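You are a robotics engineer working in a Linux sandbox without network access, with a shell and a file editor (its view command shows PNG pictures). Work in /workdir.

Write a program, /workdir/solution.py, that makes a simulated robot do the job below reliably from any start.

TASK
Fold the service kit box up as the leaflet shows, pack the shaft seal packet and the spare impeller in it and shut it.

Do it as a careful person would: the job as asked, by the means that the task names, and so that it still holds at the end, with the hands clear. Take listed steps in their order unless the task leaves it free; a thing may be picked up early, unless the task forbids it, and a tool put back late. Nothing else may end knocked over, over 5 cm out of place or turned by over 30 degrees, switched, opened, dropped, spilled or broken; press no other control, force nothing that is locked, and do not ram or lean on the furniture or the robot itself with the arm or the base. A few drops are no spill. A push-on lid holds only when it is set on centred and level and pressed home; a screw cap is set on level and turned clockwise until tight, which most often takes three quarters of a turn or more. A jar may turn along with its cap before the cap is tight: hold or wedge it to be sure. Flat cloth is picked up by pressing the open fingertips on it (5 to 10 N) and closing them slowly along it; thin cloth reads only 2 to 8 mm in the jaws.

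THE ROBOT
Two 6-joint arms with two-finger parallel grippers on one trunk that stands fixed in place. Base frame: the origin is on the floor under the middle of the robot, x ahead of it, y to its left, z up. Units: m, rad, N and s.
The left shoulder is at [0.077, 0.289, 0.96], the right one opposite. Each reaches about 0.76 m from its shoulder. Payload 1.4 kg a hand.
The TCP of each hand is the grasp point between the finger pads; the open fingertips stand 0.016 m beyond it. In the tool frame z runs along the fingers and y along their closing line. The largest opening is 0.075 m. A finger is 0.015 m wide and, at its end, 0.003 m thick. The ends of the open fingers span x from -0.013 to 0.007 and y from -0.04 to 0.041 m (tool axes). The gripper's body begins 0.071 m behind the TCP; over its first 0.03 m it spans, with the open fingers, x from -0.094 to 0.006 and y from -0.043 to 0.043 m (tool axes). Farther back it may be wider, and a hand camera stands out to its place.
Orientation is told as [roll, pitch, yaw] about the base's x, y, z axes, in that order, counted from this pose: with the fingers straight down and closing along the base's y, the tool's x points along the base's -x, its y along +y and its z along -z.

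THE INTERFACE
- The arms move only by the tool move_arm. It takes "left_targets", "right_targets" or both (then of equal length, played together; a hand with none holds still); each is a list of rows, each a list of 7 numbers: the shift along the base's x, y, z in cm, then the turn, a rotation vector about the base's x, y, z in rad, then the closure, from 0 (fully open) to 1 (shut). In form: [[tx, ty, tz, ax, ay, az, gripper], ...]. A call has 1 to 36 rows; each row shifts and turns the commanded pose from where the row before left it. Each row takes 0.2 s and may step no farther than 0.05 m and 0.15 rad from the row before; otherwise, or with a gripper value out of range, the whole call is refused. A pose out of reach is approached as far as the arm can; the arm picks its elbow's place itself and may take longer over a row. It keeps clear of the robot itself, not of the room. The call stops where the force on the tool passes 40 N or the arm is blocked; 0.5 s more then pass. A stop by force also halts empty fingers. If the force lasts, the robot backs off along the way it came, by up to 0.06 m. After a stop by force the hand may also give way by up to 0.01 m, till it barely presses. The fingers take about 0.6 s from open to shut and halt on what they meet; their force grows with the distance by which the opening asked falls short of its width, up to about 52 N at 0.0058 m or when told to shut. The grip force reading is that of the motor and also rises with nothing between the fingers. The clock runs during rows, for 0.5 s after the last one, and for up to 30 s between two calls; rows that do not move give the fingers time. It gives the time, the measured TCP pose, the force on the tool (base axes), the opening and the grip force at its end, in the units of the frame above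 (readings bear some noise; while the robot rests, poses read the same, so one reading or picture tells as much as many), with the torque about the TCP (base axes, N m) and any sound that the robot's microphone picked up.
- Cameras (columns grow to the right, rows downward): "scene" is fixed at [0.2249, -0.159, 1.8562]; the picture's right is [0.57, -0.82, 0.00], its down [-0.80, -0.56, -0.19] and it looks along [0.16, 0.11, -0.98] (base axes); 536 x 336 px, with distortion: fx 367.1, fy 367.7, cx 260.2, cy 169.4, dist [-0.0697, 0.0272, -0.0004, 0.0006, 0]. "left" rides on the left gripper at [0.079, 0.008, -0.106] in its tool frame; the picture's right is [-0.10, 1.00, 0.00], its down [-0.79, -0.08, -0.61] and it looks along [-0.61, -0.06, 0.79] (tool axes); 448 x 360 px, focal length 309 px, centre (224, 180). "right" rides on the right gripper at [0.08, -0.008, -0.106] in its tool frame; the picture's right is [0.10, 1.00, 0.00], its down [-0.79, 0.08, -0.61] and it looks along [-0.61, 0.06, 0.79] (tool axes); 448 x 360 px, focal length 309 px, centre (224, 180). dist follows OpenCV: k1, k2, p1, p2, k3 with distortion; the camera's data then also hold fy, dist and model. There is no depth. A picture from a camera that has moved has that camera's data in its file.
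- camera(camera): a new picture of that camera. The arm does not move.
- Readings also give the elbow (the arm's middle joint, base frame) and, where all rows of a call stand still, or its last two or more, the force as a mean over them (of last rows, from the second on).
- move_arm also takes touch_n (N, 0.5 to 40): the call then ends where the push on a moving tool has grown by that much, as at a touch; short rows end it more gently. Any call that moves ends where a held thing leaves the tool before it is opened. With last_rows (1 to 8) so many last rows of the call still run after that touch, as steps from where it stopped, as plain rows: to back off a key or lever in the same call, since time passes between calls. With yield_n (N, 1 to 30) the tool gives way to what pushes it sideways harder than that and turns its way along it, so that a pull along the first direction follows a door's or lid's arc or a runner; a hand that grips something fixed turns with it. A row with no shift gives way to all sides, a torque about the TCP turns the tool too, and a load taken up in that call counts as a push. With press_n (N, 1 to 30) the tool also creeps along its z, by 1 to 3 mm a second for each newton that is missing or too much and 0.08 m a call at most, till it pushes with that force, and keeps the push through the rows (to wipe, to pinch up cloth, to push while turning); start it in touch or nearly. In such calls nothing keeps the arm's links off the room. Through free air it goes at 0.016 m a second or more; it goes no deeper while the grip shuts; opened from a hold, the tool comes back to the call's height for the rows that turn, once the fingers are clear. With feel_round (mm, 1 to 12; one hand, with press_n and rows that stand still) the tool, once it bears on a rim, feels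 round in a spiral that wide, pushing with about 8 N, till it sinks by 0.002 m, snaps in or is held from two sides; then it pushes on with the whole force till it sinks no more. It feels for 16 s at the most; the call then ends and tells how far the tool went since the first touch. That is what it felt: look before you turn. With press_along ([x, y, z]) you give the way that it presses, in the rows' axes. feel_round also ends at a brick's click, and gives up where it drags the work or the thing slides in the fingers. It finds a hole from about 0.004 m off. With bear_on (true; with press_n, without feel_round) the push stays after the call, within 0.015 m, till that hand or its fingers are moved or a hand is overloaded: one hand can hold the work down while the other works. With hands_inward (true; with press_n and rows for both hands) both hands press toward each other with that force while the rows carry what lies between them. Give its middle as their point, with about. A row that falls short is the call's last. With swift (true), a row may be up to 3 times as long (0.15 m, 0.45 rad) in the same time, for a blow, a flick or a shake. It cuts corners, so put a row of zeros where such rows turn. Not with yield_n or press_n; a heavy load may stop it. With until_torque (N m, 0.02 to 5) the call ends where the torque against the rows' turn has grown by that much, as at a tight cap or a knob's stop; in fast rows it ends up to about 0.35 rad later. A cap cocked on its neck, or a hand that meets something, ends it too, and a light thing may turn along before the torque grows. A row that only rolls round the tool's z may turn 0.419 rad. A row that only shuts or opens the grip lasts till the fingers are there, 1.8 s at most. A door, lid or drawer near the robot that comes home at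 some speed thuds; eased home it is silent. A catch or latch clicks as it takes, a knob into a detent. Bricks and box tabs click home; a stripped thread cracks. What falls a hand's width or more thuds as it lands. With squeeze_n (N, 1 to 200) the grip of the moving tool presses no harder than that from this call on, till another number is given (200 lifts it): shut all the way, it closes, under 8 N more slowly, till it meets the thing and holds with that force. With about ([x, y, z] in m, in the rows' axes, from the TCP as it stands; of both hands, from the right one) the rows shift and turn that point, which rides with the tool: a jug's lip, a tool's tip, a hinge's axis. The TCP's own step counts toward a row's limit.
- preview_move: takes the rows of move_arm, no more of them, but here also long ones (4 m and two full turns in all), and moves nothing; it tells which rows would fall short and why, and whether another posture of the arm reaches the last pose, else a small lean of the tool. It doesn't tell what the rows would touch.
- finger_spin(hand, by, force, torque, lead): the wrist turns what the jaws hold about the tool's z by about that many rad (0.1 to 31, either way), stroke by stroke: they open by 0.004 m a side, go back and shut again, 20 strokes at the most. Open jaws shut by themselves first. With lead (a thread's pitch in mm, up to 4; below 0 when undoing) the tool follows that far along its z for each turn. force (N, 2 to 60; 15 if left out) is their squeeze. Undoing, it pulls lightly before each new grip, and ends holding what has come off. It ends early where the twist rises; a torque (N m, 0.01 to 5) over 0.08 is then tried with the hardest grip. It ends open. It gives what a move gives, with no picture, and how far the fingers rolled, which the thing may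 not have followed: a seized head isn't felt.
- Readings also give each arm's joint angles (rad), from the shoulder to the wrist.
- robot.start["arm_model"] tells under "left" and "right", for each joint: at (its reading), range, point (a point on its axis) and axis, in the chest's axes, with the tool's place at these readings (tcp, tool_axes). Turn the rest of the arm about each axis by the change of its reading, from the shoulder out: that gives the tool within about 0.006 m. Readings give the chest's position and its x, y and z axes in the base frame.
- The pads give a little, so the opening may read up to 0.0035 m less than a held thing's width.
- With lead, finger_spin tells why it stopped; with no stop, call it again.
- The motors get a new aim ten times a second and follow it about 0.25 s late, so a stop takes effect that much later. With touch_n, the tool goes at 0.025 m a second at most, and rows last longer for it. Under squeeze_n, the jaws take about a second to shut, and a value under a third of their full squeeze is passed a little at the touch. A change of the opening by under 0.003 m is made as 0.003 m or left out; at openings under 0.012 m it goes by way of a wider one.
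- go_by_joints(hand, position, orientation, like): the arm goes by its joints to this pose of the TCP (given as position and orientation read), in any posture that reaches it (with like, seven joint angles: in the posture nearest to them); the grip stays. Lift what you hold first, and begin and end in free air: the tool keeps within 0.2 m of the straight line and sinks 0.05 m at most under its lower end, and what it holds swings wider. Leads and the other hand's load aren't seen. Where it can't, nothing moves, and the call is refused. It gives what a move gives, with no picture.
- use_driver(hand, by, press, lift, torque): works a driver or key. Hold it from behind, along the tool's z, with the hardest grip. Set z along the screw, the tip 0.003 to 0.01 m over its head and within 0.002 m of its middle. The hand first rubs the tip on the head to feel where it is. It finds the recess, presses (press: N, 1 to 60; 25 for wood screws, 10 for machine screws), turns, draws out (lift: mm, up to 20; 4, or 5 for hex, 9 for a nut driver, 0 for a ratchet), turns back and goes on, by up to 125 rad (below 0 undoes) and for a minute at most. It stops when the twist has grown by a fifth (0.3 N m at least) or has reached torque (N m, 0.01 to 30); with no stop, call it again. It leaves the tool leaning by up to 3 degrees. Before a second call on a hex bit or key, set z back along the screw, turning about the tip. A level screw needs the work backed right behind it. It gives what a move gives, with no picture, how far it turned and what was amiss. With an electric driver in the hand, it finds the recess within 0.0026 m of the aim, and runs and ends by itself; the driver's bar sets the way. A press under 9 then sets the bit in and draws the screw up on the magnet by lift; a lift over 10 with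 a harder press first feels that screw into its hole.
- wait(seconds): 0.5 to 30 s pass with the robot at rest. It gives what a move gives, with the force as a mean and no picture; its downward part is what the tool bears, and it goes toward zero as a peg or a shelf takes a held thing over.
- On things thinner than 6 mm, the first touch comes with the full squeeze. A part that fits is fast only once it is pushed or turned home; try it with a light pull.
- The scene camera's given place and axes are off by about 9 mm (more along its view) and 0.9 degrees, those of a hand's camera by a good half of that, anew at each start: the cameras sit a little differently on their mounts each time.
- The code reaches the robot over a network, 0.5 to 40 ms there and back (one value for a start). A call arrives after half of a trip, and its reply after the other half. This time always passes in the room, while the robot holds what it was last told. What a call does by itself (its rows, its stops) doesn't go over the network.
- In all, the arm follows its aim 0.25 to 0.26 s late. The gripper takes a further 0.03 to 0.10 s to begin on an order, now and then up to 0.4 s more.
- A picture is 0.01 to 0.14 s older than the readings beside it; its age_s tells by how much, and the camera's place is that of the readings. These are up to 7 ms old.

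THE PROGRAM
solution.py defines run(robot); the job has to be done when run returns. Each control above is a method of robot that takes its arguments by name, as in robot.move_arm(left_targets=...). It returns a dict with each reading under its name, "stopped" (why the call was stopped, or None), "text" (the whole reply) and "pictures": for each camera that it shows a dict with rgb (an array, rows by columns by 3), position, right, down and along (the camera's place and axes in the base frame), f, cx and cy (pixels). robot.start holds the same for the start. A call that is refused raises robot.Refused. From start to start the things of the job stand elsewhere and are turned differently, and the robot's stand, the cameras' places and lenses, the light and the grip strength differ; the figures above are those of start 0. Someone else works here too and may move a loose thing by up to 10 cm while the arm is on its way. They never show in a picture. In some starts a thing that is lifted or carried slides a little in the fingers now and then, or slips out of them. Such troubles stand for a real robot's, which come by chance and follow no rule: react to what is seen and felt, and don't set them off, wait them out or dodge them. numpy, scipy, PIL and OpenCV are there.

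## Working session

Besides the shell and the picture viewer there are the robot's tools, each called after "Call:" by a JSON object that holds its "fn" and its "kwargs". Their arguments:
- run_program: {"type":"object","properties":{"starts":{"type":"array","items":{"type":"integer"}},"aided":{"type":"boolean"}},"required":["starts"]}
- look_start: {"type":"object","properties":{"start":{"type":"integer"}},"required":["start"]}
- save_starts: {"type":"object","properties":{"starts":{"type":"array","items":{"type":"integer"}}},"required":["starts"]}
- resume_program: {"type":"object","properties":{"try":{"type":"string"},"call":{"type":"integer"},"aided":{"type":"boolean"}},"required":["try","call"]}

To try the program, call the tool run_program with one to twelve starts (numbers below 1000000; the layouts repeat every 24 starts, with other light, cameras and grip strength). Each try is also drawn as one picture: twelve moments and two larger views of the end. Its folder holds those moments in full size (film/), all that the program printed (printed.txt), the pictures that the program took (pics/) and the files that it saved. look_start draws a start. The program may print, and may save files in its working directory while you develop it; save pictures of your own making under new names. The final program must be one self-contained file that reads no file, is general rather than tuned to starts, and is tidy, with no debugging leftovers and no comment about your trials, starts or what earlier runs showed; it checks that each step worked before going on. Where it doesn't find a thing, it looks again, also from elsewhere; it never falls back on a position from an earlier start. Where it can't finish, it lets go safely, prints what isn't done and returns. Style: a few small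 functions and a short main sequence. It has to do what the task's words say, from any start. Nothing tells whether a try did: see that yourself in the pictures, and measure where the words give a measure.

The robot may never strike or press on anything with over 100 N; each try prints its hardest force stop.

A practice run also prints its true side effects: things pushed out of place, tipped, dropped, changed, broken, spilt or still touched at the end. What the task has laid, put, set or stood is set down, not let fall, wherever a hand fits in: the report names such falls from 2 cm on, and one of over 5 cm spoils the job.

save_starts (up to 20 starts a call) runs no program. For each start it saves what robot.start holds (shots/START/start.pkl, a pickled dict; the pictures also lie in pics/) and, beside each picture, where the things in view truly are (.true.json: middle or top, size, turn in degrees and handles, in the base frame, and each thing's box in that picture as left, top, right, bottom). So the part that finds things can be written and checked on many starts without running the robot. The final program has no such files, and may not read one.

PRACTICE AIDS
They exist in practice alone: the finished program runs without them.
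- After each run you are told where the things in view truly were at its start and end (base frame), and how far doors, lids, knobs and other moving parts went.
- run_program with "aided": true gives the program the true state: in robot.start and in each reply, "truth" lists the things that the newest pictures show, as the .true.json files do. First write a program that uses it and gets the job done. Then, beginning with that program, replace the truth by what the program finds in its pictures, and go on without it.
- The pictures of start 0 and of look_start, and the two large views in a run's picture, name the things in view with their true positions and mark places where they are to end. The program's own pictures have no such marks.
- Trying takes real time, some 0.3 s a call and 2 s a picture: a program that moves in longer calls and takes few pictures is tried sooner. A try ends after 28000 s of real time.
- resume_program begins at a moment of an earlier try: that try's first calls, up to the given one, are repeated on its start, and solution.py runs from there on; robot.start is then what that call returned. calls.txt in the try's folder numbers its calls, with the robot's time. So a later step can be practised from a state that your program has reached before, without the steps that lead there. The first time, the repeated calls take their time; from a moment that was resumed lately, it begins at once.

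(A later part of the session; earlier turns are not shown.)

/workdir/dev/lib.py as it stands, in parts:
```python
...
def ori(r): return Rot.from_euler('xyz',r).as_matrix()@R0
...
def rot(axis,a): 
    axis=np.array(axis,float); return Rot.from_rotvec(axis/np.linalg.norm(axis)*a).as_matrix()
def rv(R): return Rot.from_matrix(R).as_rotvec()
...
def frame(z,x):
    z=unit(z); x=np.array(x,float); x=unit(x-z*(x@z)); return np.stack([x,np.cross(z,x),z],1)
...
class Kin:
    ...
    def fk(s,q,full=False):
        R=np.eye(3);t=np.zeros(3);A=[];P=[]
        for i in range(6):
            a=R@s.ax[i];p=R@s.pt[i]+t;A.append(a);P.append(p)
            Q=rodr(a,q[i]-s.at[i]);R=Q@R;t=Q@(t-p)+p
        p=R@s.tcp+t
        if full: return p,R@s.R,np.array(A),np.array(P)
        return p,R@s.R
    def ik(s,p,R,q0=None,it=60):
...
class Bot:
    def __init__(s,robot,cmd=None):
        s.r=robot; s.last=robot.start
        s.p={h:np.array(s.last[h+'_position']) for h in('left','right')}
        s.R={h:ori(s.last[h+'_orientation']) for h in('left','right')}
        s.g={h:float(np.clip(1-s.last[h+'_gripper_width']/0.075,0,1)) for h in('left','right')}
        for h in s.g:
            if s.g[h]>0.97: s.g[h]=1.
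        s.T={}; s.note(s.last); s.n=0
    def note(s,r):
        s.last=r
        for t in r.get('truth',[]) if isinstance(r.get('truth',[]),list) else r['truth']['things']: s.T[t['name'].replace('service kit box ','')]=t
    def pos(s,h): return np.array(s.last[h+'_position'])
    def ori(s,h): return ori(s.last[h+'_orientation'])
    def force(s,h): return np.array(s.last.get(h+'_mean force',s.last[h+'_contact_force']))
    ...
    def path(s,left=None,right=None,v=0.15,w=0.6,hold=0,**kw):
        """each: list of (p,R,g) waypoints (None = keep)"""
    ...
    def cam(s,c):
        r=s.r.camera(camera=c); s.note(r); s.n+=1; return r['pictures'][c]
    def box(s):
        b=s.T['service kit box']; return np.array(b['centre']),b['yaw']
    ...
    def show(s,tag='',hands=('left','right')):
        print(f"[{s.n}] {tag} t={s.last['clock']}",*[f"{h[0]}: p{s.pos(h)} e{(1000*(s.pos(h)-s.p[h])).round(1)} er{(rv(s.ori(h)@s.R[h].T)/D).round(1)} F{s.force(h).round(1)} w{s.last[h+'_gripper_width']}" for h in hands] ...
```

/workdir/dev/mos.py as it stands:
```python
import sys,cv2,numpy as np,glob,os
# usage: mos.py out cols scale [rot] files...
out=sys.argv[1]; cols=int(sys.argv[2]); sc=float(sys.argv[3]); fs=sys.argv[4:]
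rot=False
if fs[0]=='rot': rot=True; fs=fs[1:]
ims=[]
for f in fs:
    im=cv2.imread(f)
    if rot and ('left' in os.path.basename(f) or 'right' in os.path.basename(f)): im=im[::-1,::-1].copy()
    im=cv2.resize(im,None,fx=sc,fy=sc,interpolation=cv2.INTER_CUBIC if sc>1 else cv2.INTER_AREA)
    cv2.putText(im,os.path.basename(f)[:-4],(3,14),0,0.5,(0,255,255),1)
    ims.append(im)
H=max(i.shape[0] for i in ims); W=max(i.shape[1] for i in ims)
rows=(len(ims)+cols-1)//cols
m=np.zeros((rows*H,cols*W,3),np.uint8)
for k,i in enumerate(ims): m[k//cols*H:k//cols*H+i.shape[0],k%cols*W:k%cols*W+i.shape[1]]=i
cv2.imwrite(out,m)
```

View /workdir/dev/out/m.png

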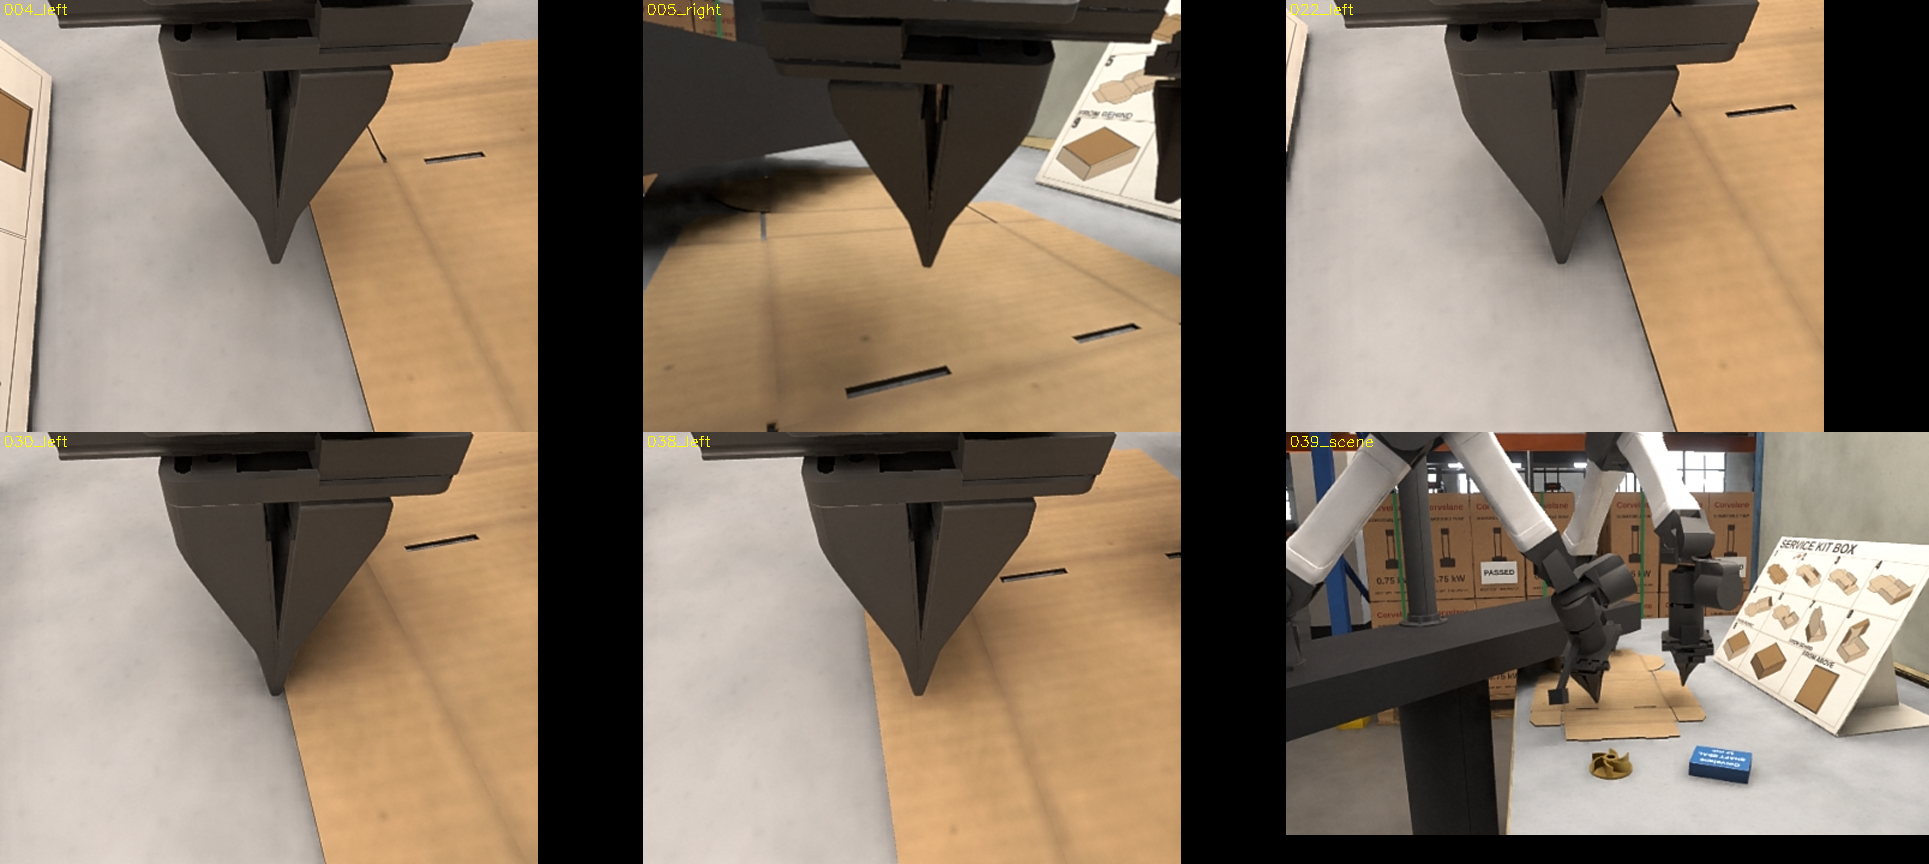

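```bash
cd /workdir; cat >> dev/lib.py <<'E'
def logto(name='log.txt'):
    sys.stdout=open(name,'w',buffering=1)
E
cat > solution.py <<'E'
import sys; sys.path.insert(0,'/workdir/dev')
from lib import *
def run(robot):
    logto()
    b=Bot(robot)
    c,yaw=b.box(); c[2]=0.74; Q=rot([0,0,1],yaw*D)
    W=lambda x,y,z:c+Q@np.array([x,y,z])
    B=lambda P:Q.T@(P-c)
    tip=lambda P,R:P-R[:,2]*0.016
    RR=Q@frame([0.25,0.35,-0.9],[-0.5,-1,0])
    RL=Q@frame([-0.15,-0.2,-1],[0,1,0])
    def sh(tag):
        T=B(b.pos('left')+b.ori('left')[:,2]*0.016)*1000
        print(f"[{b.n}] {tag} tip{T.round(1)} r={np.hypot(T[0]-86.5,T[2]):.1f} a={np.degrees(np.arctan2(T[2],T[0]-86.5)):.0f} F{(Q.T@b.force('left')).round(1)} Fr{(Q.T@b.force('right')).round(1)} box{(B(b.box()[0])*1000).round(0)} {b.box()[1]} tilt {b.T['service kit box']['tilt']} rs={b.T['right side']['now']}")
    b.path(left=(tip(W(0.16,0.02,0.12),RL),RL,1),right=(tip(W(0.0,-0.04,0.12),RR),RR,1))
    b.path(left=(tip(W(0.16,0.02,0.02),RL),RL,1),right=(tip(W(0.0,-0.04,0.02),RR),RR,1),hold=2)
    b.path(right=(tip(W(-0.005,-0.055,-0.03),RR),),left=(tip(W(0.15,0.02,-0.008),RL),),v=0.03,hold=3); b.show(); sh('down')
    c,yaw=b.box(); c[2]=0.74; Q=rot([0,0,1],yaw*D)
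    b.path(left=(tip(W(0.11,0.02,-0.006),RL),),v=0.03,hold=3); sh('in')
    b.cam('left'); b.cam('scene')
    for i in range(22):
        th=b.T['right side']['now']*D
        if i>2 and th<0.02: break
        if th>150*D: break
        d=0.03 if th<50*D else 0.015
        lead=0.013 if th<50*D else 0.03
        e=np.array([np.cos(th),0,np.sin(th)]); t=np.array([-np.sin(th),0,np.cos(th)])
        P=np.array([0.0865,0.02,0])+(0.053-d)*e+lead*t
        b.path(left=(tip(W(*P),RL),),v=0.03,hold=2); sh('arc')
        if i%5==4: b.cam('left')
    b.cam('scene')
    b.path(left=(b.pos('left')+Q@np.array([0.04,0,0.05]),),v=0.05,hold=3); sh('rel')
    for i in range(3): b.note(robot.wait(seconds=5)); sh('wait')
    b.cam('left'); b.cam('scene')
E
```

```text
(no output)
```

Call:
{"fn": "run_program", "kwargs": {"starts": [9], "aided": true}}

```text
start 9: the program crashed; ended at 15 s after 10 calls; force stops 0; side effects: kit box is still touched; picture: runs/008_start9/film.png
truly, at the start (base frame, m): service kit box middle [0.285, 0.142, 0.741], turned 40.0 degrees; shaft seal packet middle [0.557, -0.002, 0.749], turned -164.0 degrees; service kit box inside top [0.284, 0.143, 0.743], turned 40.0 degrees; spare impeller middle [0.445, -0.078, 0.748], turned -162.0 degrees; service kit box right side middle [0.372, 0.214, 0.741], turned to -0.0 degrees (shut 90.0, open 0.0); service kit box right back ear middle [0.307, 0.293, 0.741], turned to 0.0 degrees (shut 90.0, open 0.0); service kit box back wall middle [0.219, 0.221, 0.741], turned to -0.0 degrees (shut 90.0, open 0.0); service kit box left front ear middle [0.264, -0.009, 0.741], turned to -0.0 degrees (shut 90.0, open 0.0); service kit box right front ear middle [0.438, 0.135, 0.741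], turned to -0.0 degrees (shut 90.0, open 0.0); service kit box inner wall middle [0.389, 0.017, 0.741], turned to -0.0 degrees (shut 90.0, open 0.0); service kit box right lid wing middle [0.233, 0.365, 0.741], turned to 0.0 degrees (shut 90.0, open 0.0); service kit box wall top middle [0.37, 0.04, 0.741], turned to -0.0 degrees (shut 90.0, open 0.0); service kit box front wall middle [0.351, 0.063, 0.741], turned to -0.0 degrees (shut 90.0, open 0.0); service kit box lid middle [0.157, 0.297, 0.741], turned to 0.0 degrees (shut 90.0, open 0.0); service kit box left side middle [0.198, 0.07, 0.741], turned to -0.0 degrees (shut 90.0, open 0.0); service kit box left back ear middle [0.133, 0.149, 0.741], turned to 0.0 degrees (shut 90.0, open 0.0)
truly, at the end (base frame, m): service kit box middle [0.286, 0.143, 0.741], turned 40.0 degrees; shaft seal packet middle [0.557, -0.002, 0.749], turned -164.0 degrees; service kit box inside top [0.285, 0.144, 0.743], turned 40.0 degrees; spare impeller middle [0.445, -0.078, 0.748], turned -162.0 degrees; service kit box right side middle [0.373, 0.215, 0.742], turned to 0.4 degrees (shut 90.0, open 0.0); service kit box front wall middle [0.352, 0.064, 0.741], turned to 0.0 degrees (shut 90.0, open 0.0); service kit box right back ear middle [0.307, 0.294, 0.742], turned to 0.0 degrees (shut 90.0, open 0.0); service kit box wall top middle [0.371, 0.041, 0.742], turned to -0.0 degrees (shut 90.0, open 0.0); service kit box inner wall middle [0.39, 0.018, 0.742], turned to -0.0 degrees (shut 90.0, open 0.0); service kit box left side middle [0.199, 0.071, 0.741], turned to 0.0 degrees (shut 90.0, open 0.0); service kit box left front ear middle [0.265, -0.008, 0.742], turned to 0.0 degrees (shut 90.0, open 0.0); service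 kit box right front ear middle [0.438, 0.136, 0.742], turned to 0.0 degrees (shut 90.0, open 0.0); service kit box back wall middle [0.22, 0.222, 0.741], turned to 0.0 degrees (shut 90.0, open 0.0); service kit box right lid wing middle [0.234, 0.366, 0.742], turned to 0.0 degrees (shut 90.0, open 0.0); service kit box left back ear middle [0.133, 0.149, 0.742], turned to 0.0 degrees (shut 90.0, open 0.0); service kit box lid middle [0.157, 0.298, 0.741], turned to -0.0 degrees (shut 90.0, open 0.0)
truly, parts that move: service kit box right side turns from 90 (shut) to 0 (open) degrees: -0 at the start, -0 to 0.4 on the way, 0.4 at the end; service kit box right back ear turns from 90 (shut) to 0 (open) degrees: 0 at the start, 0 to 0 on the way, 0 at the end; service kit box back wall turns from 90 (shut) to 0 (open) degrees: -0 at the start, -0 to -0 on the way, 0 at the end; service kit box left front ear turns from 90 (shut) to 0 (open) degrees: -0 at the start, -0 to -0 on the way, 0 at the end; service kit box right front ear turns from 90 (shut) to 0 (open) degrees: -0 at the start, -0 to -0 on the way, 0 at the end; service kit box inner wall turns from 90 (shut) to 0 (open) degrees: -0 at the start, -0 to -0 on the way, -0 at the end; service kit box right lid wing turns from 90 (shut) to 0 (open) degrees: 0 at the start, 0 to 0 on the way, 0 at the end; service kit box wall top turns from 90 (shut) to 0 (open) degrees: -0 at the start, -0 to -0 on the way, -0 at the end
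Traceback (most recent call last):
  File "solution.py", line 32, in run
    b.path(left=(b.pos('left')+Q@np.array([0.04,0,0.05]),),v=0.05,hold=3); sh('rel')
                 ~~~~~^^^^^^^^
  File "/workdir/dev/lib.py", line 53, in pos
    def pos(s,h): return np.array(s.last[h+'_position'])
                                  ~~~~~~^^^^^^^^^^^^^^^
KeyError: 'left_position'
```

```bash
cd /workdir; cat > dev/last.sh <<'E'
#!/bin/bash
# prints log of newest run and makes a mosaic of its pictures
cd /workdir; R=$(ls -d runs/*/ | sort -V | tail -1); echo $R
cat $R/log.txt 2>/dev/null | cut -c1-260 | tail -${4:-80}
python3 dev/mos.py dev/out/m.png ${1:-4} ${2:-0.9} rot $(ls $R/pics/*.png | grep -v /000_ | tail -${3:-12})
E
chmod +x dev/last.sh; dev/last.sh
```

```text
runs/008_start9/
[3]  t=8.4 l: p[0.3911 0.2619 0.757 ] e[4.3 4.3 9.5] er[ 0.3 -0.7 -0.1] F[0.7 1.5 5.8] w0.0 r: p[0.3156 0.1024 0.7612] e[-1.5 12.6 36.8] er[ 2.4  1.1 -0.2] F[-1.8 -3.2 15.9] w0.0
[3] down tip[156.2  20.5   1.5] r=69.7 a=1 F[1.5 0.6 5.8] Fr[-3.4 -1.3 15.9] box[1. 0. 1.] 40.0 tilt 0 rs=0.0
[4] in tip[143.   17.7   0.4] r=56.5 a=0 F[ 6.2 -0.   3.2] Fr[-3.8 -1.1 16.1] box[0. 0. 1.] 40.0 tilt 0 rs=0.0
[7] arc tip[112.9  21.7  11.1] r=28.6 a=23 F[ 2.2 -1.7 -2.2] Fr[-3.6 -0.8 15.4] box[0. 0. 1.] 40.0 tilt 0 rs=0.4
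[8] arc tip[113.1  22.   12.4] r=29.3 a=25 F[ 2.5 -1.8 -1.3] Fr[-3.4 -1.1 15.8] box[0. 0. 1.] 40.0 tilt 0 rs=0.4
[9] arc tip[112.7  21.7  12.3] r=29.0 a=25 F[ 2.1 -1.9 -1.3] Fr[-3.7 -0.8 15.6] box[0. 0. 1.] 40.0 tilt 0 rs=0.4
```

View /workdir/dev/out/m.png

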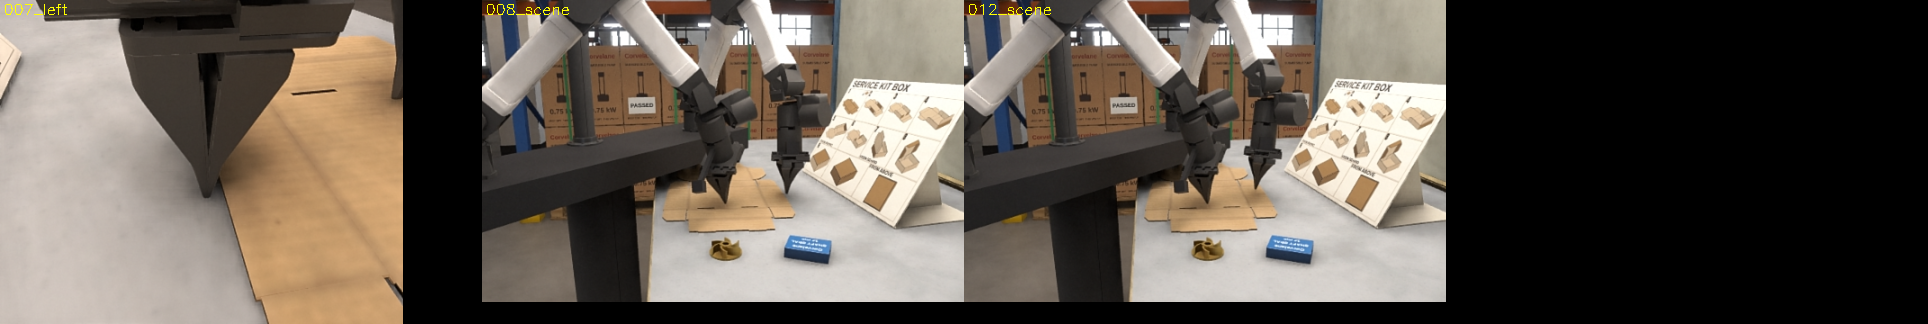

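```bash
cd /workdir; python3 - <<'E'
s=open('dev/lib.py').read()
s=s.replace("        s.last=r\n","        if 'left_position' in r: s.last=r\n")
open('dev/lib.py','w').write(s)
E
cat > solution.py <<'E'
import sys; sys.path.insert(0,'/workdir/dev')
from lib import *
def run(robot):
    logto()
    b=Bot(robot)
    c,yaw=b.box(); c[2]=0.74; Q=rot([0,0,1],yaw*D)
    W=lambda x,y,z:c+Q@np.array([x,y,z])
    B=lambda P:Q.T@(P-c)
    tip=lambda P,R:P-R[:,2]*0.016
    RR=Q@frame([0.25,0.35,-0.9],[-0.5,-1,0])
    RL=Q@frame([-0.15,-0.15,-1],[0,1,0])
    def sh(tag):
        T=B(b.pos('left')+b.ori('left')[:,2]*0.016)*1000
        print(f"[{b.n}] {tag} tip{T.round(1)} r={np.hypot(T[0]-86.5,T[2]):.1f} a={np.degrees(np.arctan2(T[2],T[0]-86.5)):.0f} F{(Q.T@b.force('left')).round(1)} Fr{(Q.T@b.force('right')).round(1)} box{(B(b.box()[0])*1000).round(0)} {b.box()[1]} tilt {b.T['service kit box']['tilt']} rs={b.T['right side']['now']}")
    b.path(left=(tip(W(0.16,0.03,0.12),RL),RL,1),right=(tip(W(0.02,-0.04,0.12),RR),RR,1))
    b.path(left=(tip(W(0.16,0.03,0.02),RL),RL,1),right=(tip(W(0.02,-0.04,0.02),RR),RR,1),hold=2)
    b.path(right=(tip(W(0.015,-0.062,-0.045),RR),),left=(tip(W(0.15,0.03,-0.008),RL),),v=0.03,hold=3); b.show(); sh('down')
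    c,yaw=b.box(); c[2]=0.74; Q=rot([0,0,1],yaw*D)
    for x in(0.12,0.10,0.085,0.07):
        b.path(left=(tip(W(x,0.03,-0.006),RL),),v=0.03,hold=3); sh('in')
    b.cam('left')
    z=-0.006
    for i in range(30):
        th=b.T['right side']['now']*D
        if i>5 and th<0.02: break
        if th>40*D: break
        z+=0.003
        b.path(left=(tip(W(0.07,0.03,z),RL),),v=0.03,hold=2); sh('up')
        if i%4==3: b.cam('left')
    b.cam('scene')
    b.path(left=(b.pos('left')+Q@np.array([0.03,0,0.0]),),v=0.05,hold=3); sh('rel')
    for i in range(2): b.note(robot.wait(seconds=5)); sh('wait')
    b.cam('left'); b.cam('scene')
E
```

```text
(no output)
```

Call:
{"fn": "run_program", "kwargs": {"starts": [9], "aided": true}}

```text
start 9: the program ran to its end; ended at 37 s after 21 calls; force stops 0; side effects: kit box is still touched; picture: runs/009_start9/film.png
truly, at the start (base frame, m): service kit box middle [0.285, 0.142, 0.741], turned 40.0 degrees; shaft seal packet middle [0.557, -0.002, 0.749], turned -164.0 degrees; service kit box inside top [0.284, 0.143, 0.743], turned 40.0 degrees; spare impeller middle [0.445, -0.078, 0.748], turned -162.0 degrees; service kit box right side middle [0.372, 0.214, 0.741], turned to -0.0 degrees (shut 90.0, open 0.0); service kit box right back ear middle [0.307, 0.293, 0.741], turned to 0.0 degrees (shut 90.0, open 0.0); service kit box back wall middle [0.219, 0.221, 0.741], turned to -0.0 degrees (shut 90.0, open 0.0); service kit box left front ear middle [0.264, -0.009, 0.741], turned to -0.0 degrees (shut 90.0, open 0.0); service kit box right front ear middle [0.438, 0.135, 0.741], turned to -0.0 degrees (shut 90.0, open 0.0); service kit box inner wall middle [0.389, 0.017, 0.741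], turned to -0.0 degrees (shut 90.0, open 0.0); service kit box right lid wing middle [0.233, 0.365, 0.741], turned to 0.0 degrees (shut 90.0, open 0.0); service kit box wall top middle [0.37, 0.04, 0.741], turned to -0.0 degrees (shut 90.0, open 0.0); service kit box front wall middle [0.351, 0.063, 0.741], turned to -0.0 degrees (shut 90.0, open 0.0); service kit box lid middle [0.157, 0.297, 0.741], turned to 0.0 degrees (shut 90.0, open 0.0); service kit box left side middle [0.198, 0.07, 0.741], turned to -0.0 degrees (shut 90.0, open 0.0); service kit box left back ear middle [0.133, 0.149, 0.741], turned to 0.0 degrees (shut 90.0, open 0.0)
truly, at the end (base frame, m): service kit box middle [0.293, 0.152, 0.741], turned 41.0 degrees; shaft seal packet middle [0.557, -0.002, 0.749], turned -164.0 degrees; service kit box inside top [0.292, 0.153, 0.743], turned 41.0 degrees; spare impeller middle [0.445, -0.078, 0.748], turned -162.0 degrees; service kit box right side middle [0.379, 0.226, 0.741], turned to 0.0 degrees (shut 90.0, open 0.0); service kit box front wall middle [0.361, 0.074, 0.741], turned to 0.0 degrees (shut 90.0, open 0.0); service kit box wall top middle [0.38, 0.051, 0.742], turned to -0.0 degrees (shut 90.0, open 0.0); service kit box right back ear middle [0.312, 0.304, 0.742], turned to 0.2 degrees (shut 90.0, open 0.0); service kit box right front ear middle [0.446, 0.148, 0.742], turned to 0.0 degrees (shut 90.0, open 0.0); service kit box inner wall middle [0.399, 0.029, 0.742], turned to -0.0 degrees (shut 90.0, open 0.0); service kit box left front ear middle [0.274, 0.001, 0.742], turned to 0.0 degrees (shut 90.0, open 0.0); service kit box left side middle [0.207, 0.079, 0.742], turned to 0.2 degrees (shut 90.0, open 0.0); service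 kit box back wall middle [0.226, 0.231, 0.741], turned to 0.0 degrees (shut 90.0, open 0.0); service kit box right lid wing middle [0.238, 0.374, 0.742], turned to 0.0 degrees (shut 90.0, open 0.0); service kit box left back ear middle [0.141, 0.157, 0.742], turned to 0.0 degrees (shut 90.0, open 0.0); service kit box lid middle [0.162, 0.305, 0.742], turned to -0.0 degrees (shut 90.0, open 0.0)
truly, parts that move: service kit box right side turns from 90 (shut) to 0 (open) degrees: -0 at the start, -0 to 0.2 on the way, 0 at the end; service kit box right back ear turns from 90 (shut) to 0 (open) degrees: 0 at the start, 0 to 0.2 on the way, 0.2 at the end; service kit box back wall turns from 90 (shut) to 0 (open) degrees: -0 at the start, -0 to -0 on the way, 0 at the end; service kit box left front ear turns from 90 (shut) to 0 (open) degrees: -0 at the start, -0 to -0 on the way, 0 at the end; service kit box right front ear turns from 90 (shut) to 0 (open) degrees: -0 at the start, -0 to -0 on the way, 0 at the end; service kit box inner wall turns from 90 (shut) to 0 (open) degrees: -0 at the start, -0 to -0 on the way, -0 at the end; service kit box right lid wing turns from 90 (shut) to 0 (open) degrees: 0 at the start, 0 to 0 on the way, 0 at the end; service kit box wall top turns from 90 (shut) to 0 (open) degrees: -0 at the start, -0 to -0 on the way, -0 at the end
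```

```bash
cd /workdir; dev/last.sh
```

```text
runs/009_start9/
[3]  t=9.1 l: p[0.3867 0.2683 0.7568] e[5.8 3.6 9.1] er[ 0.5 -0.6 -0.1] F[1.7 1.1 5.2] w0.0 r: p[0.3397 0.1212 0.7602] e[ 2.8 23.9 50.8] er[5.1 0.2 0.2] F[-3.8 -4.8 17.6] w0.0
[3] down tip[157.   29.    1.1] r=70.5 a=1 F[ 2.  -0.2  5.2] Fr[-6.  -1.3 17.6] box[11.  2.  1.] 40.0 tilt 0 rs=0.2
[4] in tip[145.1  27.7   0.4] r=58.6 a=0 F[ 5.8 -0.1  3.5] Fr[-6.4 -1.1 18.3] box[0. 0. 1.] 40.0 tilt 0 rs=0.2
[5] in tip[136.   25.6   0.2] r=49.5 a=0 F[7.6 0.2 2.1] Fr[-6.6 -0.9 18.3] box[0. 0. 1.] 40.0 tilt 0 rs=0.1
[6] in tip[135.1  11.3   0.4] r=48.6 a=0 F[ 9.3 -1.  -0.3] Fr[-6.7 -1.3 18.6] box[0. 0. 1.] 40.0 tilt 0 rs=0.0
[7] in tip[110.6   8.2   3.1] r=24.3 a=7 F[ 5.8 -2.   3.9] Fr[-6.1 -0.9 17.7] box[0. 0. 1.] 40.0 tilt 0 rs=-0.0
[9] up tip[103.4  10.    3.6] r=17.2 a=12 F[ 4.6 -2.4  2.5] Fr[-6.2 -0.7 17.8] box[0. 0. 1.] 40.0 tilt 0 rs=0.0
[10] up tip[94.2 14.1  4.1] r=8.7 a=28 F[ 3.9 -2.9  1.3] Fr[-6.  -1.  17.8] box[0. 0. 1.] 40.0 tilt 0 rs=0.0
[11] up tip[89.2 18.3  4.4] r=5.2 a=59 F[ 5.2 -2.4 -1.2] Fr[-7.8 -1.2 18.7] box[0. 0. 1.] 40.0 tilt 0 rs=0.0
[12] up tip[88.7 18.7  4.6] r=5.1 a=65 F[ 5.6 -2.7 -2.6] Fr[-7.8 -1.5 18.9] box[0. 0. 1.] 40.0 tilt 0 rs=0.0
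[14] up tip[87.9 20.1  5.2] r=5.4 a=75 F[ 5.7 -3.2 -4.8] Fr[-7.7 -1.  18.1] box[0. 0. 1.] 40.0 tilt 0 rs=0.0
[15] up tip[88.6 22.6  6.3] r=6.6 a=72 F[ 5.4 -3.5 -6.3] Fr[-7.5 -1.  16.8] box[1. 0. 1.] 41.0 tilt 0 rs=0.0
[17] rel tip[118.8  23.5   8.7] r=33.5 a=15 F[-2.8  2.1  0.9] Fr[-6.  -1.  16.6] box[2. 1. 1.] 41.0 tilt 0 rs=0.0
[17] wait tip[119.2  23.3   8.7] r=33.8 a=15 F[-2.4  1.6  0.7] Fr[-6.1 -1.1 17.1] box[2. 1. 1.] 41.0 tilt 0 rs=0.0
[17] wait tip[119.9  23.3   8.9] r=34.6 a=15 F[-2.2  1.5  0.8] Fr[-6.2 -0.9 17.1] box[2. 1. 1.] 41.0 tilt 0 rs=0.0
```

View /workdir/dev/out/m.png

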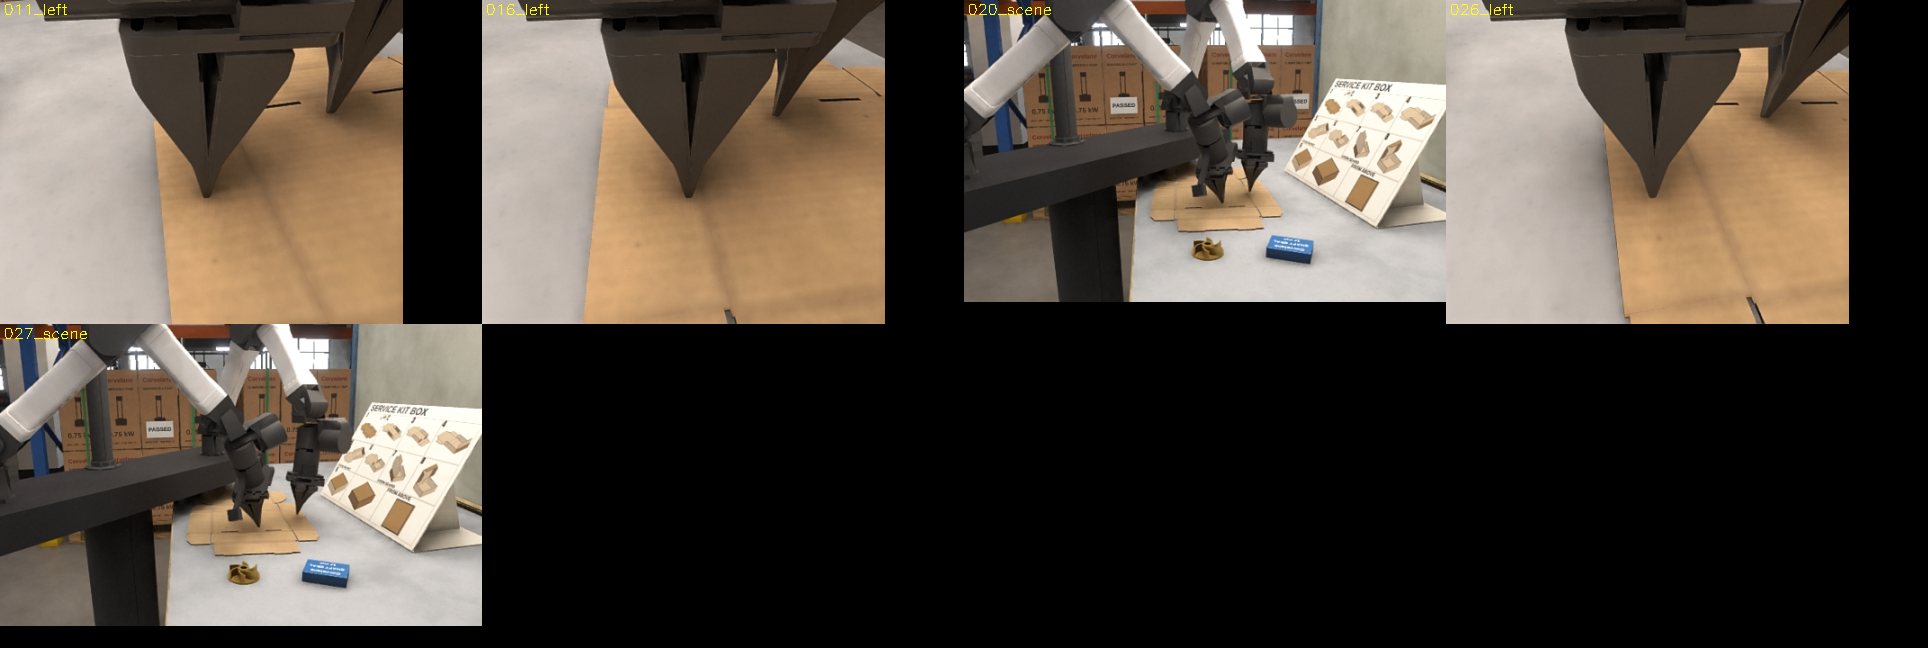

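```bash
cd /workdir; cat > solution.py <<'E'
import sys; sys.path.insert(0,'/workdir/dev')
from lib import *
def run(robot):
    logto()
    b=Bot(robot); rng=np.random.default_rng(1)
    c,yaw=b.box(); c[2]=0.74; Q=rot([0,0,1],yaw*D)
    data=[]
    K={h:Kin(robot.start,h) for h in('left','right')}
    park={'left':[0.25,0.5,1.0],'right':[0.25,-0.42,1.0]}
    for h,o in(('left','right'),('right','left')):
        b.path(**{o:(park[o],ori([0,0,0]))})
        sh=np.array([0.06,0.3 if h=='left' else -0.3,0]); n=0; q=K[h].at
        while n<16:
            tgt=c+Q@np.array([rng.uniform(-0.08,0.08),rng.uniform(-0.12,0.2 if h=='left' else 0.05),0])
            az=np.arctan2(*(tgt-sh)[1::-1])+rng.uniform(-1.2,1.2)
            R=rot([0,0,1],az)@ori([rng.uniform(-0.4,0.4),rng.uniform(-0.4,0.35),0])
            view=R@np.array([-0.61,0,0.79]); dist=rng.uniform(0.2,0.33)
            p=tgt-view*dist-R@np.array([0.079,0,-0.106])
            q1,e=K[h].ik(p,R,q)
            if e>1e-3 or p[2]<0.8 or p[0]<0.24 or p[0]>0.56 or p[1]>0.36 or (np.minimum(q1-K[h].rng[:,0],K[h].rng[:,1]-q1)<0.15).any() or q1[2]<0.6: continue
            q=q1; n+=1
            r=b.path(**{h:(p,R,[0,0.5,1][n%3])},hold=3)
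            pic=b.cam(h)
            data.append(dict(h=h,p=b.p[h],R=b.R[h],r={k:v for k,v in r.items() if k not in('pictures',)},pic=pic))
            for k in range(3):
                r=b.path(**{h:(p+rng.normal(size=3)*0.008,rot(rng.normal(size=3),0.05)@R)},v=0.03,hold=3)
                data.append(dict(h=h,p=b.p[h],R=b.R[h],r={k:v for k,v in r.items() if k not in('pictures',)}))
        b.path(**{h:(b.p[h]*[1,1,0]+[0,0,0.97],ori([0,0,0]))})
    b.path(right=(park['right'],ori([0,0,0])))
    pickle.dump(dict(data=data,start=robot.start,scene=b.cam('scene')),open('data.pkl','wb'))
E
```

```text
(no output)
```

Call:
{"fn": "run_program", "kwargs": {"starts": [21], "aided": true}}

```text
start 21: the program ran to its end; ended at 271 s after 166 calls; force stops 0; side effects: none; picture: runs/010_start21/film.png
truly, at the start (base frame, m): service kit box middle [0.501, 0.055, 0.741], turned 19.0 degrees; shaft seal packet middle [0.767, -0.179, 0.749], turned -83.0 degrees; service kit box inside top [0.5, 0.056, 0.743], turned 19.0 degrees; spare impeller middle [0.632, -0.221, 0.748], turned -42.0 degrees; service kit box lid flap middle [0.407, 0.334, 0.741], turned to 0.0 degrees (shut 90.0, open 0.0); service kit box left front ear middle [0.426, -0.079, 0.741], turned to -0.0 degrees (shut 90.0, open 0.0); service kit box lid middle [0.436, 0.245, 0.741], turned to 0.0 degrees (shut 90.0, open 0.0); service kit box left side middle [0.393, 0.018, 0.741], turned to -0.0 degrees (shut 90.0, open 0.0); service kit box left lid wing middle [0.339, 0.216, 0.741], turned to 0.0 degrees (shut 90.0, open 0.0); service kit box right lid wing middle [0.532, 0.281, 0.741], turned to 0.0 degrees (shut 90.0, open 0.0); service kit box inner wall middle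 [0.552, -0.1, 0.741], turned to -0.0 degrees (shut 90.0, open 0.0); service kit box wall top middle [0.543, -0.072, 0.741], turned to -0.0 degrees (shut 90.0, open 0.0); service kit box front wall middle [0.534, -0.043, 0.741], turned to -0.0 degrees (shut 90.0, open 0.0); service kit box left back ear middle [0.361, 0.116, 0.741], turned to 0.0 degrees (shut 90.0, open 0.0); service kit box back wall middle [0.468, 0.152, 0.741], turned to -0.0 degrees (shut 90.0, open 0.0); service kit box right back ear middle [0.575, 0.188, 0.741], turned to 0.0 degrees (shut 90.0, open 0.0)
truly, at the end (base frame, m): service kit box middle [0.501, 0.055, 0.741], turned 19.0 degrees; shaft seal packet middle [0.767, -0.179, 0.749], turned -83.0 degrees; service kit box inside top [0.5, 0.056, 0.743], turned 19.0 degrees; spare impeller middle [0.632, -0.221, 0.748], turned -42.0 degrees; service kit box lid flap middle [0.407, 0.334, 0.741], turned to 0.0 degrees (shut 90.0, open 0.0); service kit box left lid wing middle [0.339, 0.216, 0.741], turned to 0.0 degrees (shut 90.0, open 0.0); service kit box lid middle [0.436, 0.245, 0.741], turned to 0.0 degrees (shut 90.0, open 0.0); service kit box right lid wing middle [0.532, 0.281, 0.741], turned to 0.0 degrees (shut 90.0, open 0.0)
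truly, parts that move: service kit box lid flap turns from 90 (shut) to 0 (open) degrees: 0 at the start, 0 to 0 on the way, 0 at the end; service kit box left front ear turns from 90 (shut) to 0 (open) degrees: -0 at the start, -0 to -0 on the way, -0 at the end; service kit box lid turns from 90 (shut) to 0 (open) degrees: 0 at the start, 0 to 0 on the way, 0 at the end; service kit box left side turns from 90 (shut) to 0 (open) degrees: -0 at the start, -0 to -0 on the way, -0 at the end; service kit box left lid wing turns from 90 (shut) to 0 (open) degrees: 0 at the start, 0 to 0 on the way, 0 at the end; service kit box right lid wing turns from 90 (shut) to 0 (open) degrees: 0 at the start, 0 to 0 on the way, 0 at the end; service kit box inner wall turns from 90 (shut) to 0 (open) degrees: -0 at the start, -0 to -0 on the way, -0 at the end; service kit box wall top turns from 90 (shut) to 0 (open) degrees: -0 at the start, -0 to -0 on the way, -0 at the end
```

```bash
cd /workdir; dev/last.sh 7 0.55 33
```

```text
runs/010_start21/
   ! 164 ['right hand out of reach, approached as far as the arm can: row 6 (row 6: joint 4 at its end (1 is at the shoulder); short by 0.022 m and 0.105 rad)']
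   stopped: None
```

View /workdir/dev/out/m.png

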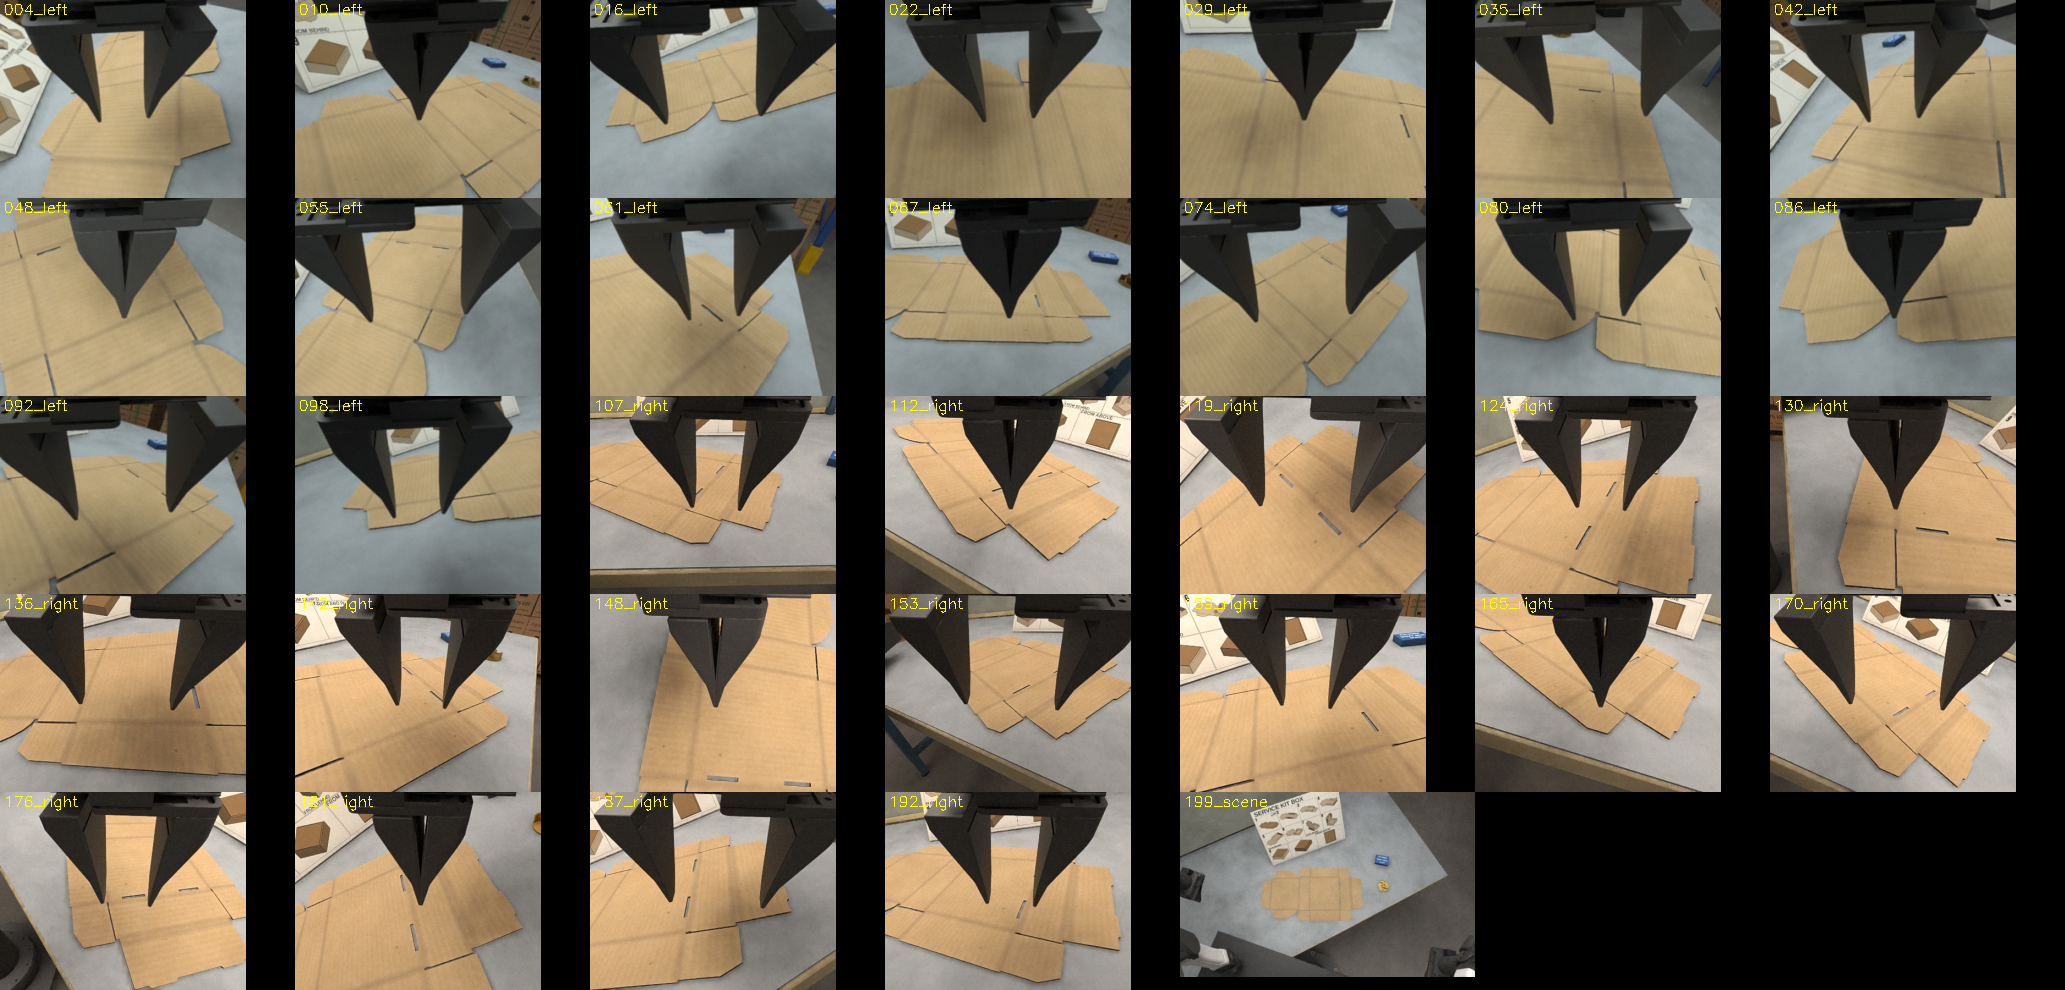

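```bash
cd /workdir; cp runs/010_start21/data.pkl dev/cal21.pkl; python3 - <<'E'
import sys; sys.path.insert(0,'dev')
from lib import *
d=pickle.load(open('dev/cal21.pkl','rb'))
I=[0,1,3,4,5,6]
for h in('left','right'):
    K=Kin(d['start'],h); E=[];T=[];FE=[];DQ=[];qp=None
    for x in d['data']:
        if x['h']!=h: continue
        r=x['r']; q=np.array(r[h+'_joint angles'])[I]
        p,R,A,P=K.fk(q,True)
        pm=np.array(r[h+'_position']); Rm=ori(r[h+'_orientation'])
        FE.append(np.r_[p-pm,rv(R@Rm.T)])
        qm,_=K.ik(pm,Rm,q); qc,_=K.ik(x['p'],x['R'],q)
        J=np.vstack([np.cross(A,p-P).T,A.T])
        w=np.r_[r[h+'_mean force'],r[h+'_ft_torque']]
        E.append(qc-qm); T.append(-J.T@w); DQ.append(qc-qp if qp is not None else 0*qc); qp=qc
    E=np.array(E);T=np.array(T);DQ=np.array(DQ)
    print(h,'fk err',np.mean(FE,0),np.std(FE,0))
    for j in range(6):
        k=np.polyfit(E[:,j],T[:,j],1)
        big=np.abs(DQ[:,j])>0.04
        pos=E[big&(DQ[:,j]>0),j]; neg=E[big&(DQ[:,j]<0),j]
        print(j,'kp,off',k.round(2),'res',np.std(T[:,j]-np.polyval(k,E[:,j])).round(3),' e+',pos.mean().round(4),pos.std().round(4),' e-',neg.mean().round(4),neg.std().round(4))
E
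```

```text
left fk err [-0.0002 -0.0001 -0.0001 -0.0002  0.0002  0.0001] [0.0003 0.0003 0.0003 0.001  0.0013 0.001 ]
0 kp,off [15.14 -0.03] res 0.218  e+ 0.0033 0.0021  e- -0.0024 0.0031
1 kp,off [-20.58   0.08] res 0.304  e+ 0.0198 0.0059  e- -0.0069 0.0086
2 kp,off [70.11  0.57] res 0.704  e+ -0.001 0.0071  e- -0.0195 0.0105
3 kp,off [-41.04   0.08] res 0.78  e+ 0.0106 0.0051  e- -0.0029 0.0054
4 kp,off [-0.39 -0.01] res 0.075  e+ 0.0092 0.002  e- -0.0076 0.0026
5 kp,off [5.04 0.01] res 0.097  e+ 0.007 0.0035  e- -0.0072 0.0032
right fk err [-0.0001 -0.0001  0.     -0.      0.0001 -0.    ] [0.0003 0.0003 0.0003 0.0009 0.0011 0.001 ]
0 kp,off [20.87 -0.04] res 0.37  e+ 0.003 0.0023  e- -0.0038 0.0019
1 kp,off [-27.98  -0.05] res 0.436  e+ 0.0145 0.0105  e- -0.0139 0.0038
2 kp,off [81.87  0.34] res 0.912  e+ 0.0049 0.0083  e- -0.0154 0.0119
3 kp,off [-63.1    0.09] res 0.873  e+ 0.0102 0.0092  e- -0.0069 0.0077
4 kp,off [0.8  0.01] res 0.096  e+ 0.0104 0.0031  e- -0.0073 0.0025
5 kp,off [10.1   0.01] res 0.126  e+ 0.0085 0.0024  e- -0.0064 0.0028
```

```bash
cd /workdir; python3 - <<'E'
import sys; sys.path.insert(0,'dev')
from lib import *
d=pickle.load(open('dev/cal21.pkl','rb'))
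I=[0,1,3,4,5,6]
for h in('left','right'):
  K=Kin(d['start'],h); S=[]
  for x in d['data']:
        if x['h']!=h: continue
        r=x['r']; q=np.array(r[h+'_joint angles'])[I]
        p,R,A,P=K.fk(q,True)
        pm=np.array(r[h+'_position']); Rm=ori(r[h+'_orientation'])
        qm,_=K.ik(pm,Rm,q); qc,_=K.ik(x['p'],x['R'],q)
        J=np.vstack([np.cross(A,p-P).T,A.T])
        S.append((J,qc-qm,np.array(r[h+'_mean force']),np.array(r[h+'_ft_torque'])))
  for name,f in[('full',lambda J:np.linalg.inv(J.T)[:3]),('lin',lambda J:np.linalg.pinv(J[:3].T)),('first3',lambda J:np.c_[np.linalg.inv(J[:3,:3].T),np.zeros((3,3))])]+[(f'w{w}',lambda J,w=w:np.linalg.solve(J@J.T+np.diag([0,0,0,w,w,w]),J)[:3]) for w in(0.1,1,10)]:
    A=np.vstack([-f(J)*e for J,e,F,T in S]); y=np.concatenate([F for J,e,F,T in S])
    k=np.linalg.lstsq(A,y,rcond=None)[0]; print(h,name,k.round(1),np.std(y-A@k).round(2),np.std(y).round(2))
E
```

```text
left full [20.7 44.8  0.5 11.  20.2 -2.1] 1.28 2.19
left lin [ 15.1  24.2  95.4  31.5 -24.9 -84.4] 1.6 2.19
left first3 [20.8  9.4 29.1  0.   0.   0. ] 1.72 2.19
left w0.1 [20.9 45.  12.4 20.9  7.1  0.4] 1.38 2.19
left w1 [ 12.2  33.7  57.6  34.2 -32.8   6.7] 1.55 2.19
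left w10 [ 14.3  25.4  89.6  33.2 -26.2 -29.3] 1.6 2.19
right full [ 36.9  50.9  -8.7  15.2 -16.2   5.5] 1.71 2.88
right lin [ 39.1  29.9 140.7  22.4  24.  107.9] 1.83 2.88
right first3 [29.6 24.8 31.8  0.   0.   0. ] 2.05 2.88
right w0.1 [ 40.1  65.1  19.2  36.4 -19.   -5.3] 1.46 2.88
right w1 [ 39.6  45.5 103.6  32.4  10.3  -6.9] 1.7 2.88
right w10 [ 39.9  32.7 137.   23.7  21.9  35.6] 1.81 2.88
```

```bash
cd /workdir; cat > solution.py <<'E'
import sys; sys.path.insert(0,'/workdir/dev')
from lib import *
def run(robot):
    logto()
    b=Bot(robot); rng=np.random.default_rng(1)
    data=[]
    tip=lambda P,R:P-R[:,2]*0.016
    for h,P0 in(('right',[0.48,-0.2,0.74]),('left',[0.27,0.38,0.74])):
      P0=np.array(P0)
      for o in([0,0,0],[0.4,-0.3,0.6],[-0.4,-0.5,-0.6],[0.0,0.25,1.0]):
        R=ori(o)
        b.path(**{h:(tip(P0+[0,0,0.05],R),R,1)})
        for off in([0,0,-0.015],[0,0,-0.03],[0,0,-0.045],[0.02,0,-0.045],[0,0.02,-0.045],[-0.02,0,-0.045],[0,-0.02,-0.045],[0,0,-0.045],[0,0,-0.02]):
            r=b.path(**{h:(tip(P0+off,R),)},v=0.05,hold=3)
            data.append(dict(h=h,p=b.p[h],R=b.R[h],r={k:v for k,v in r.items() if k not in('pictures',)}))
        b.path(**{h:(tip(P0+[0,0,0.05],R),R,1)})
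    pickle.dump(dict(data=data,start=robot.start),open('data.pkl','wb'))
E
```

```text
(no output)
```

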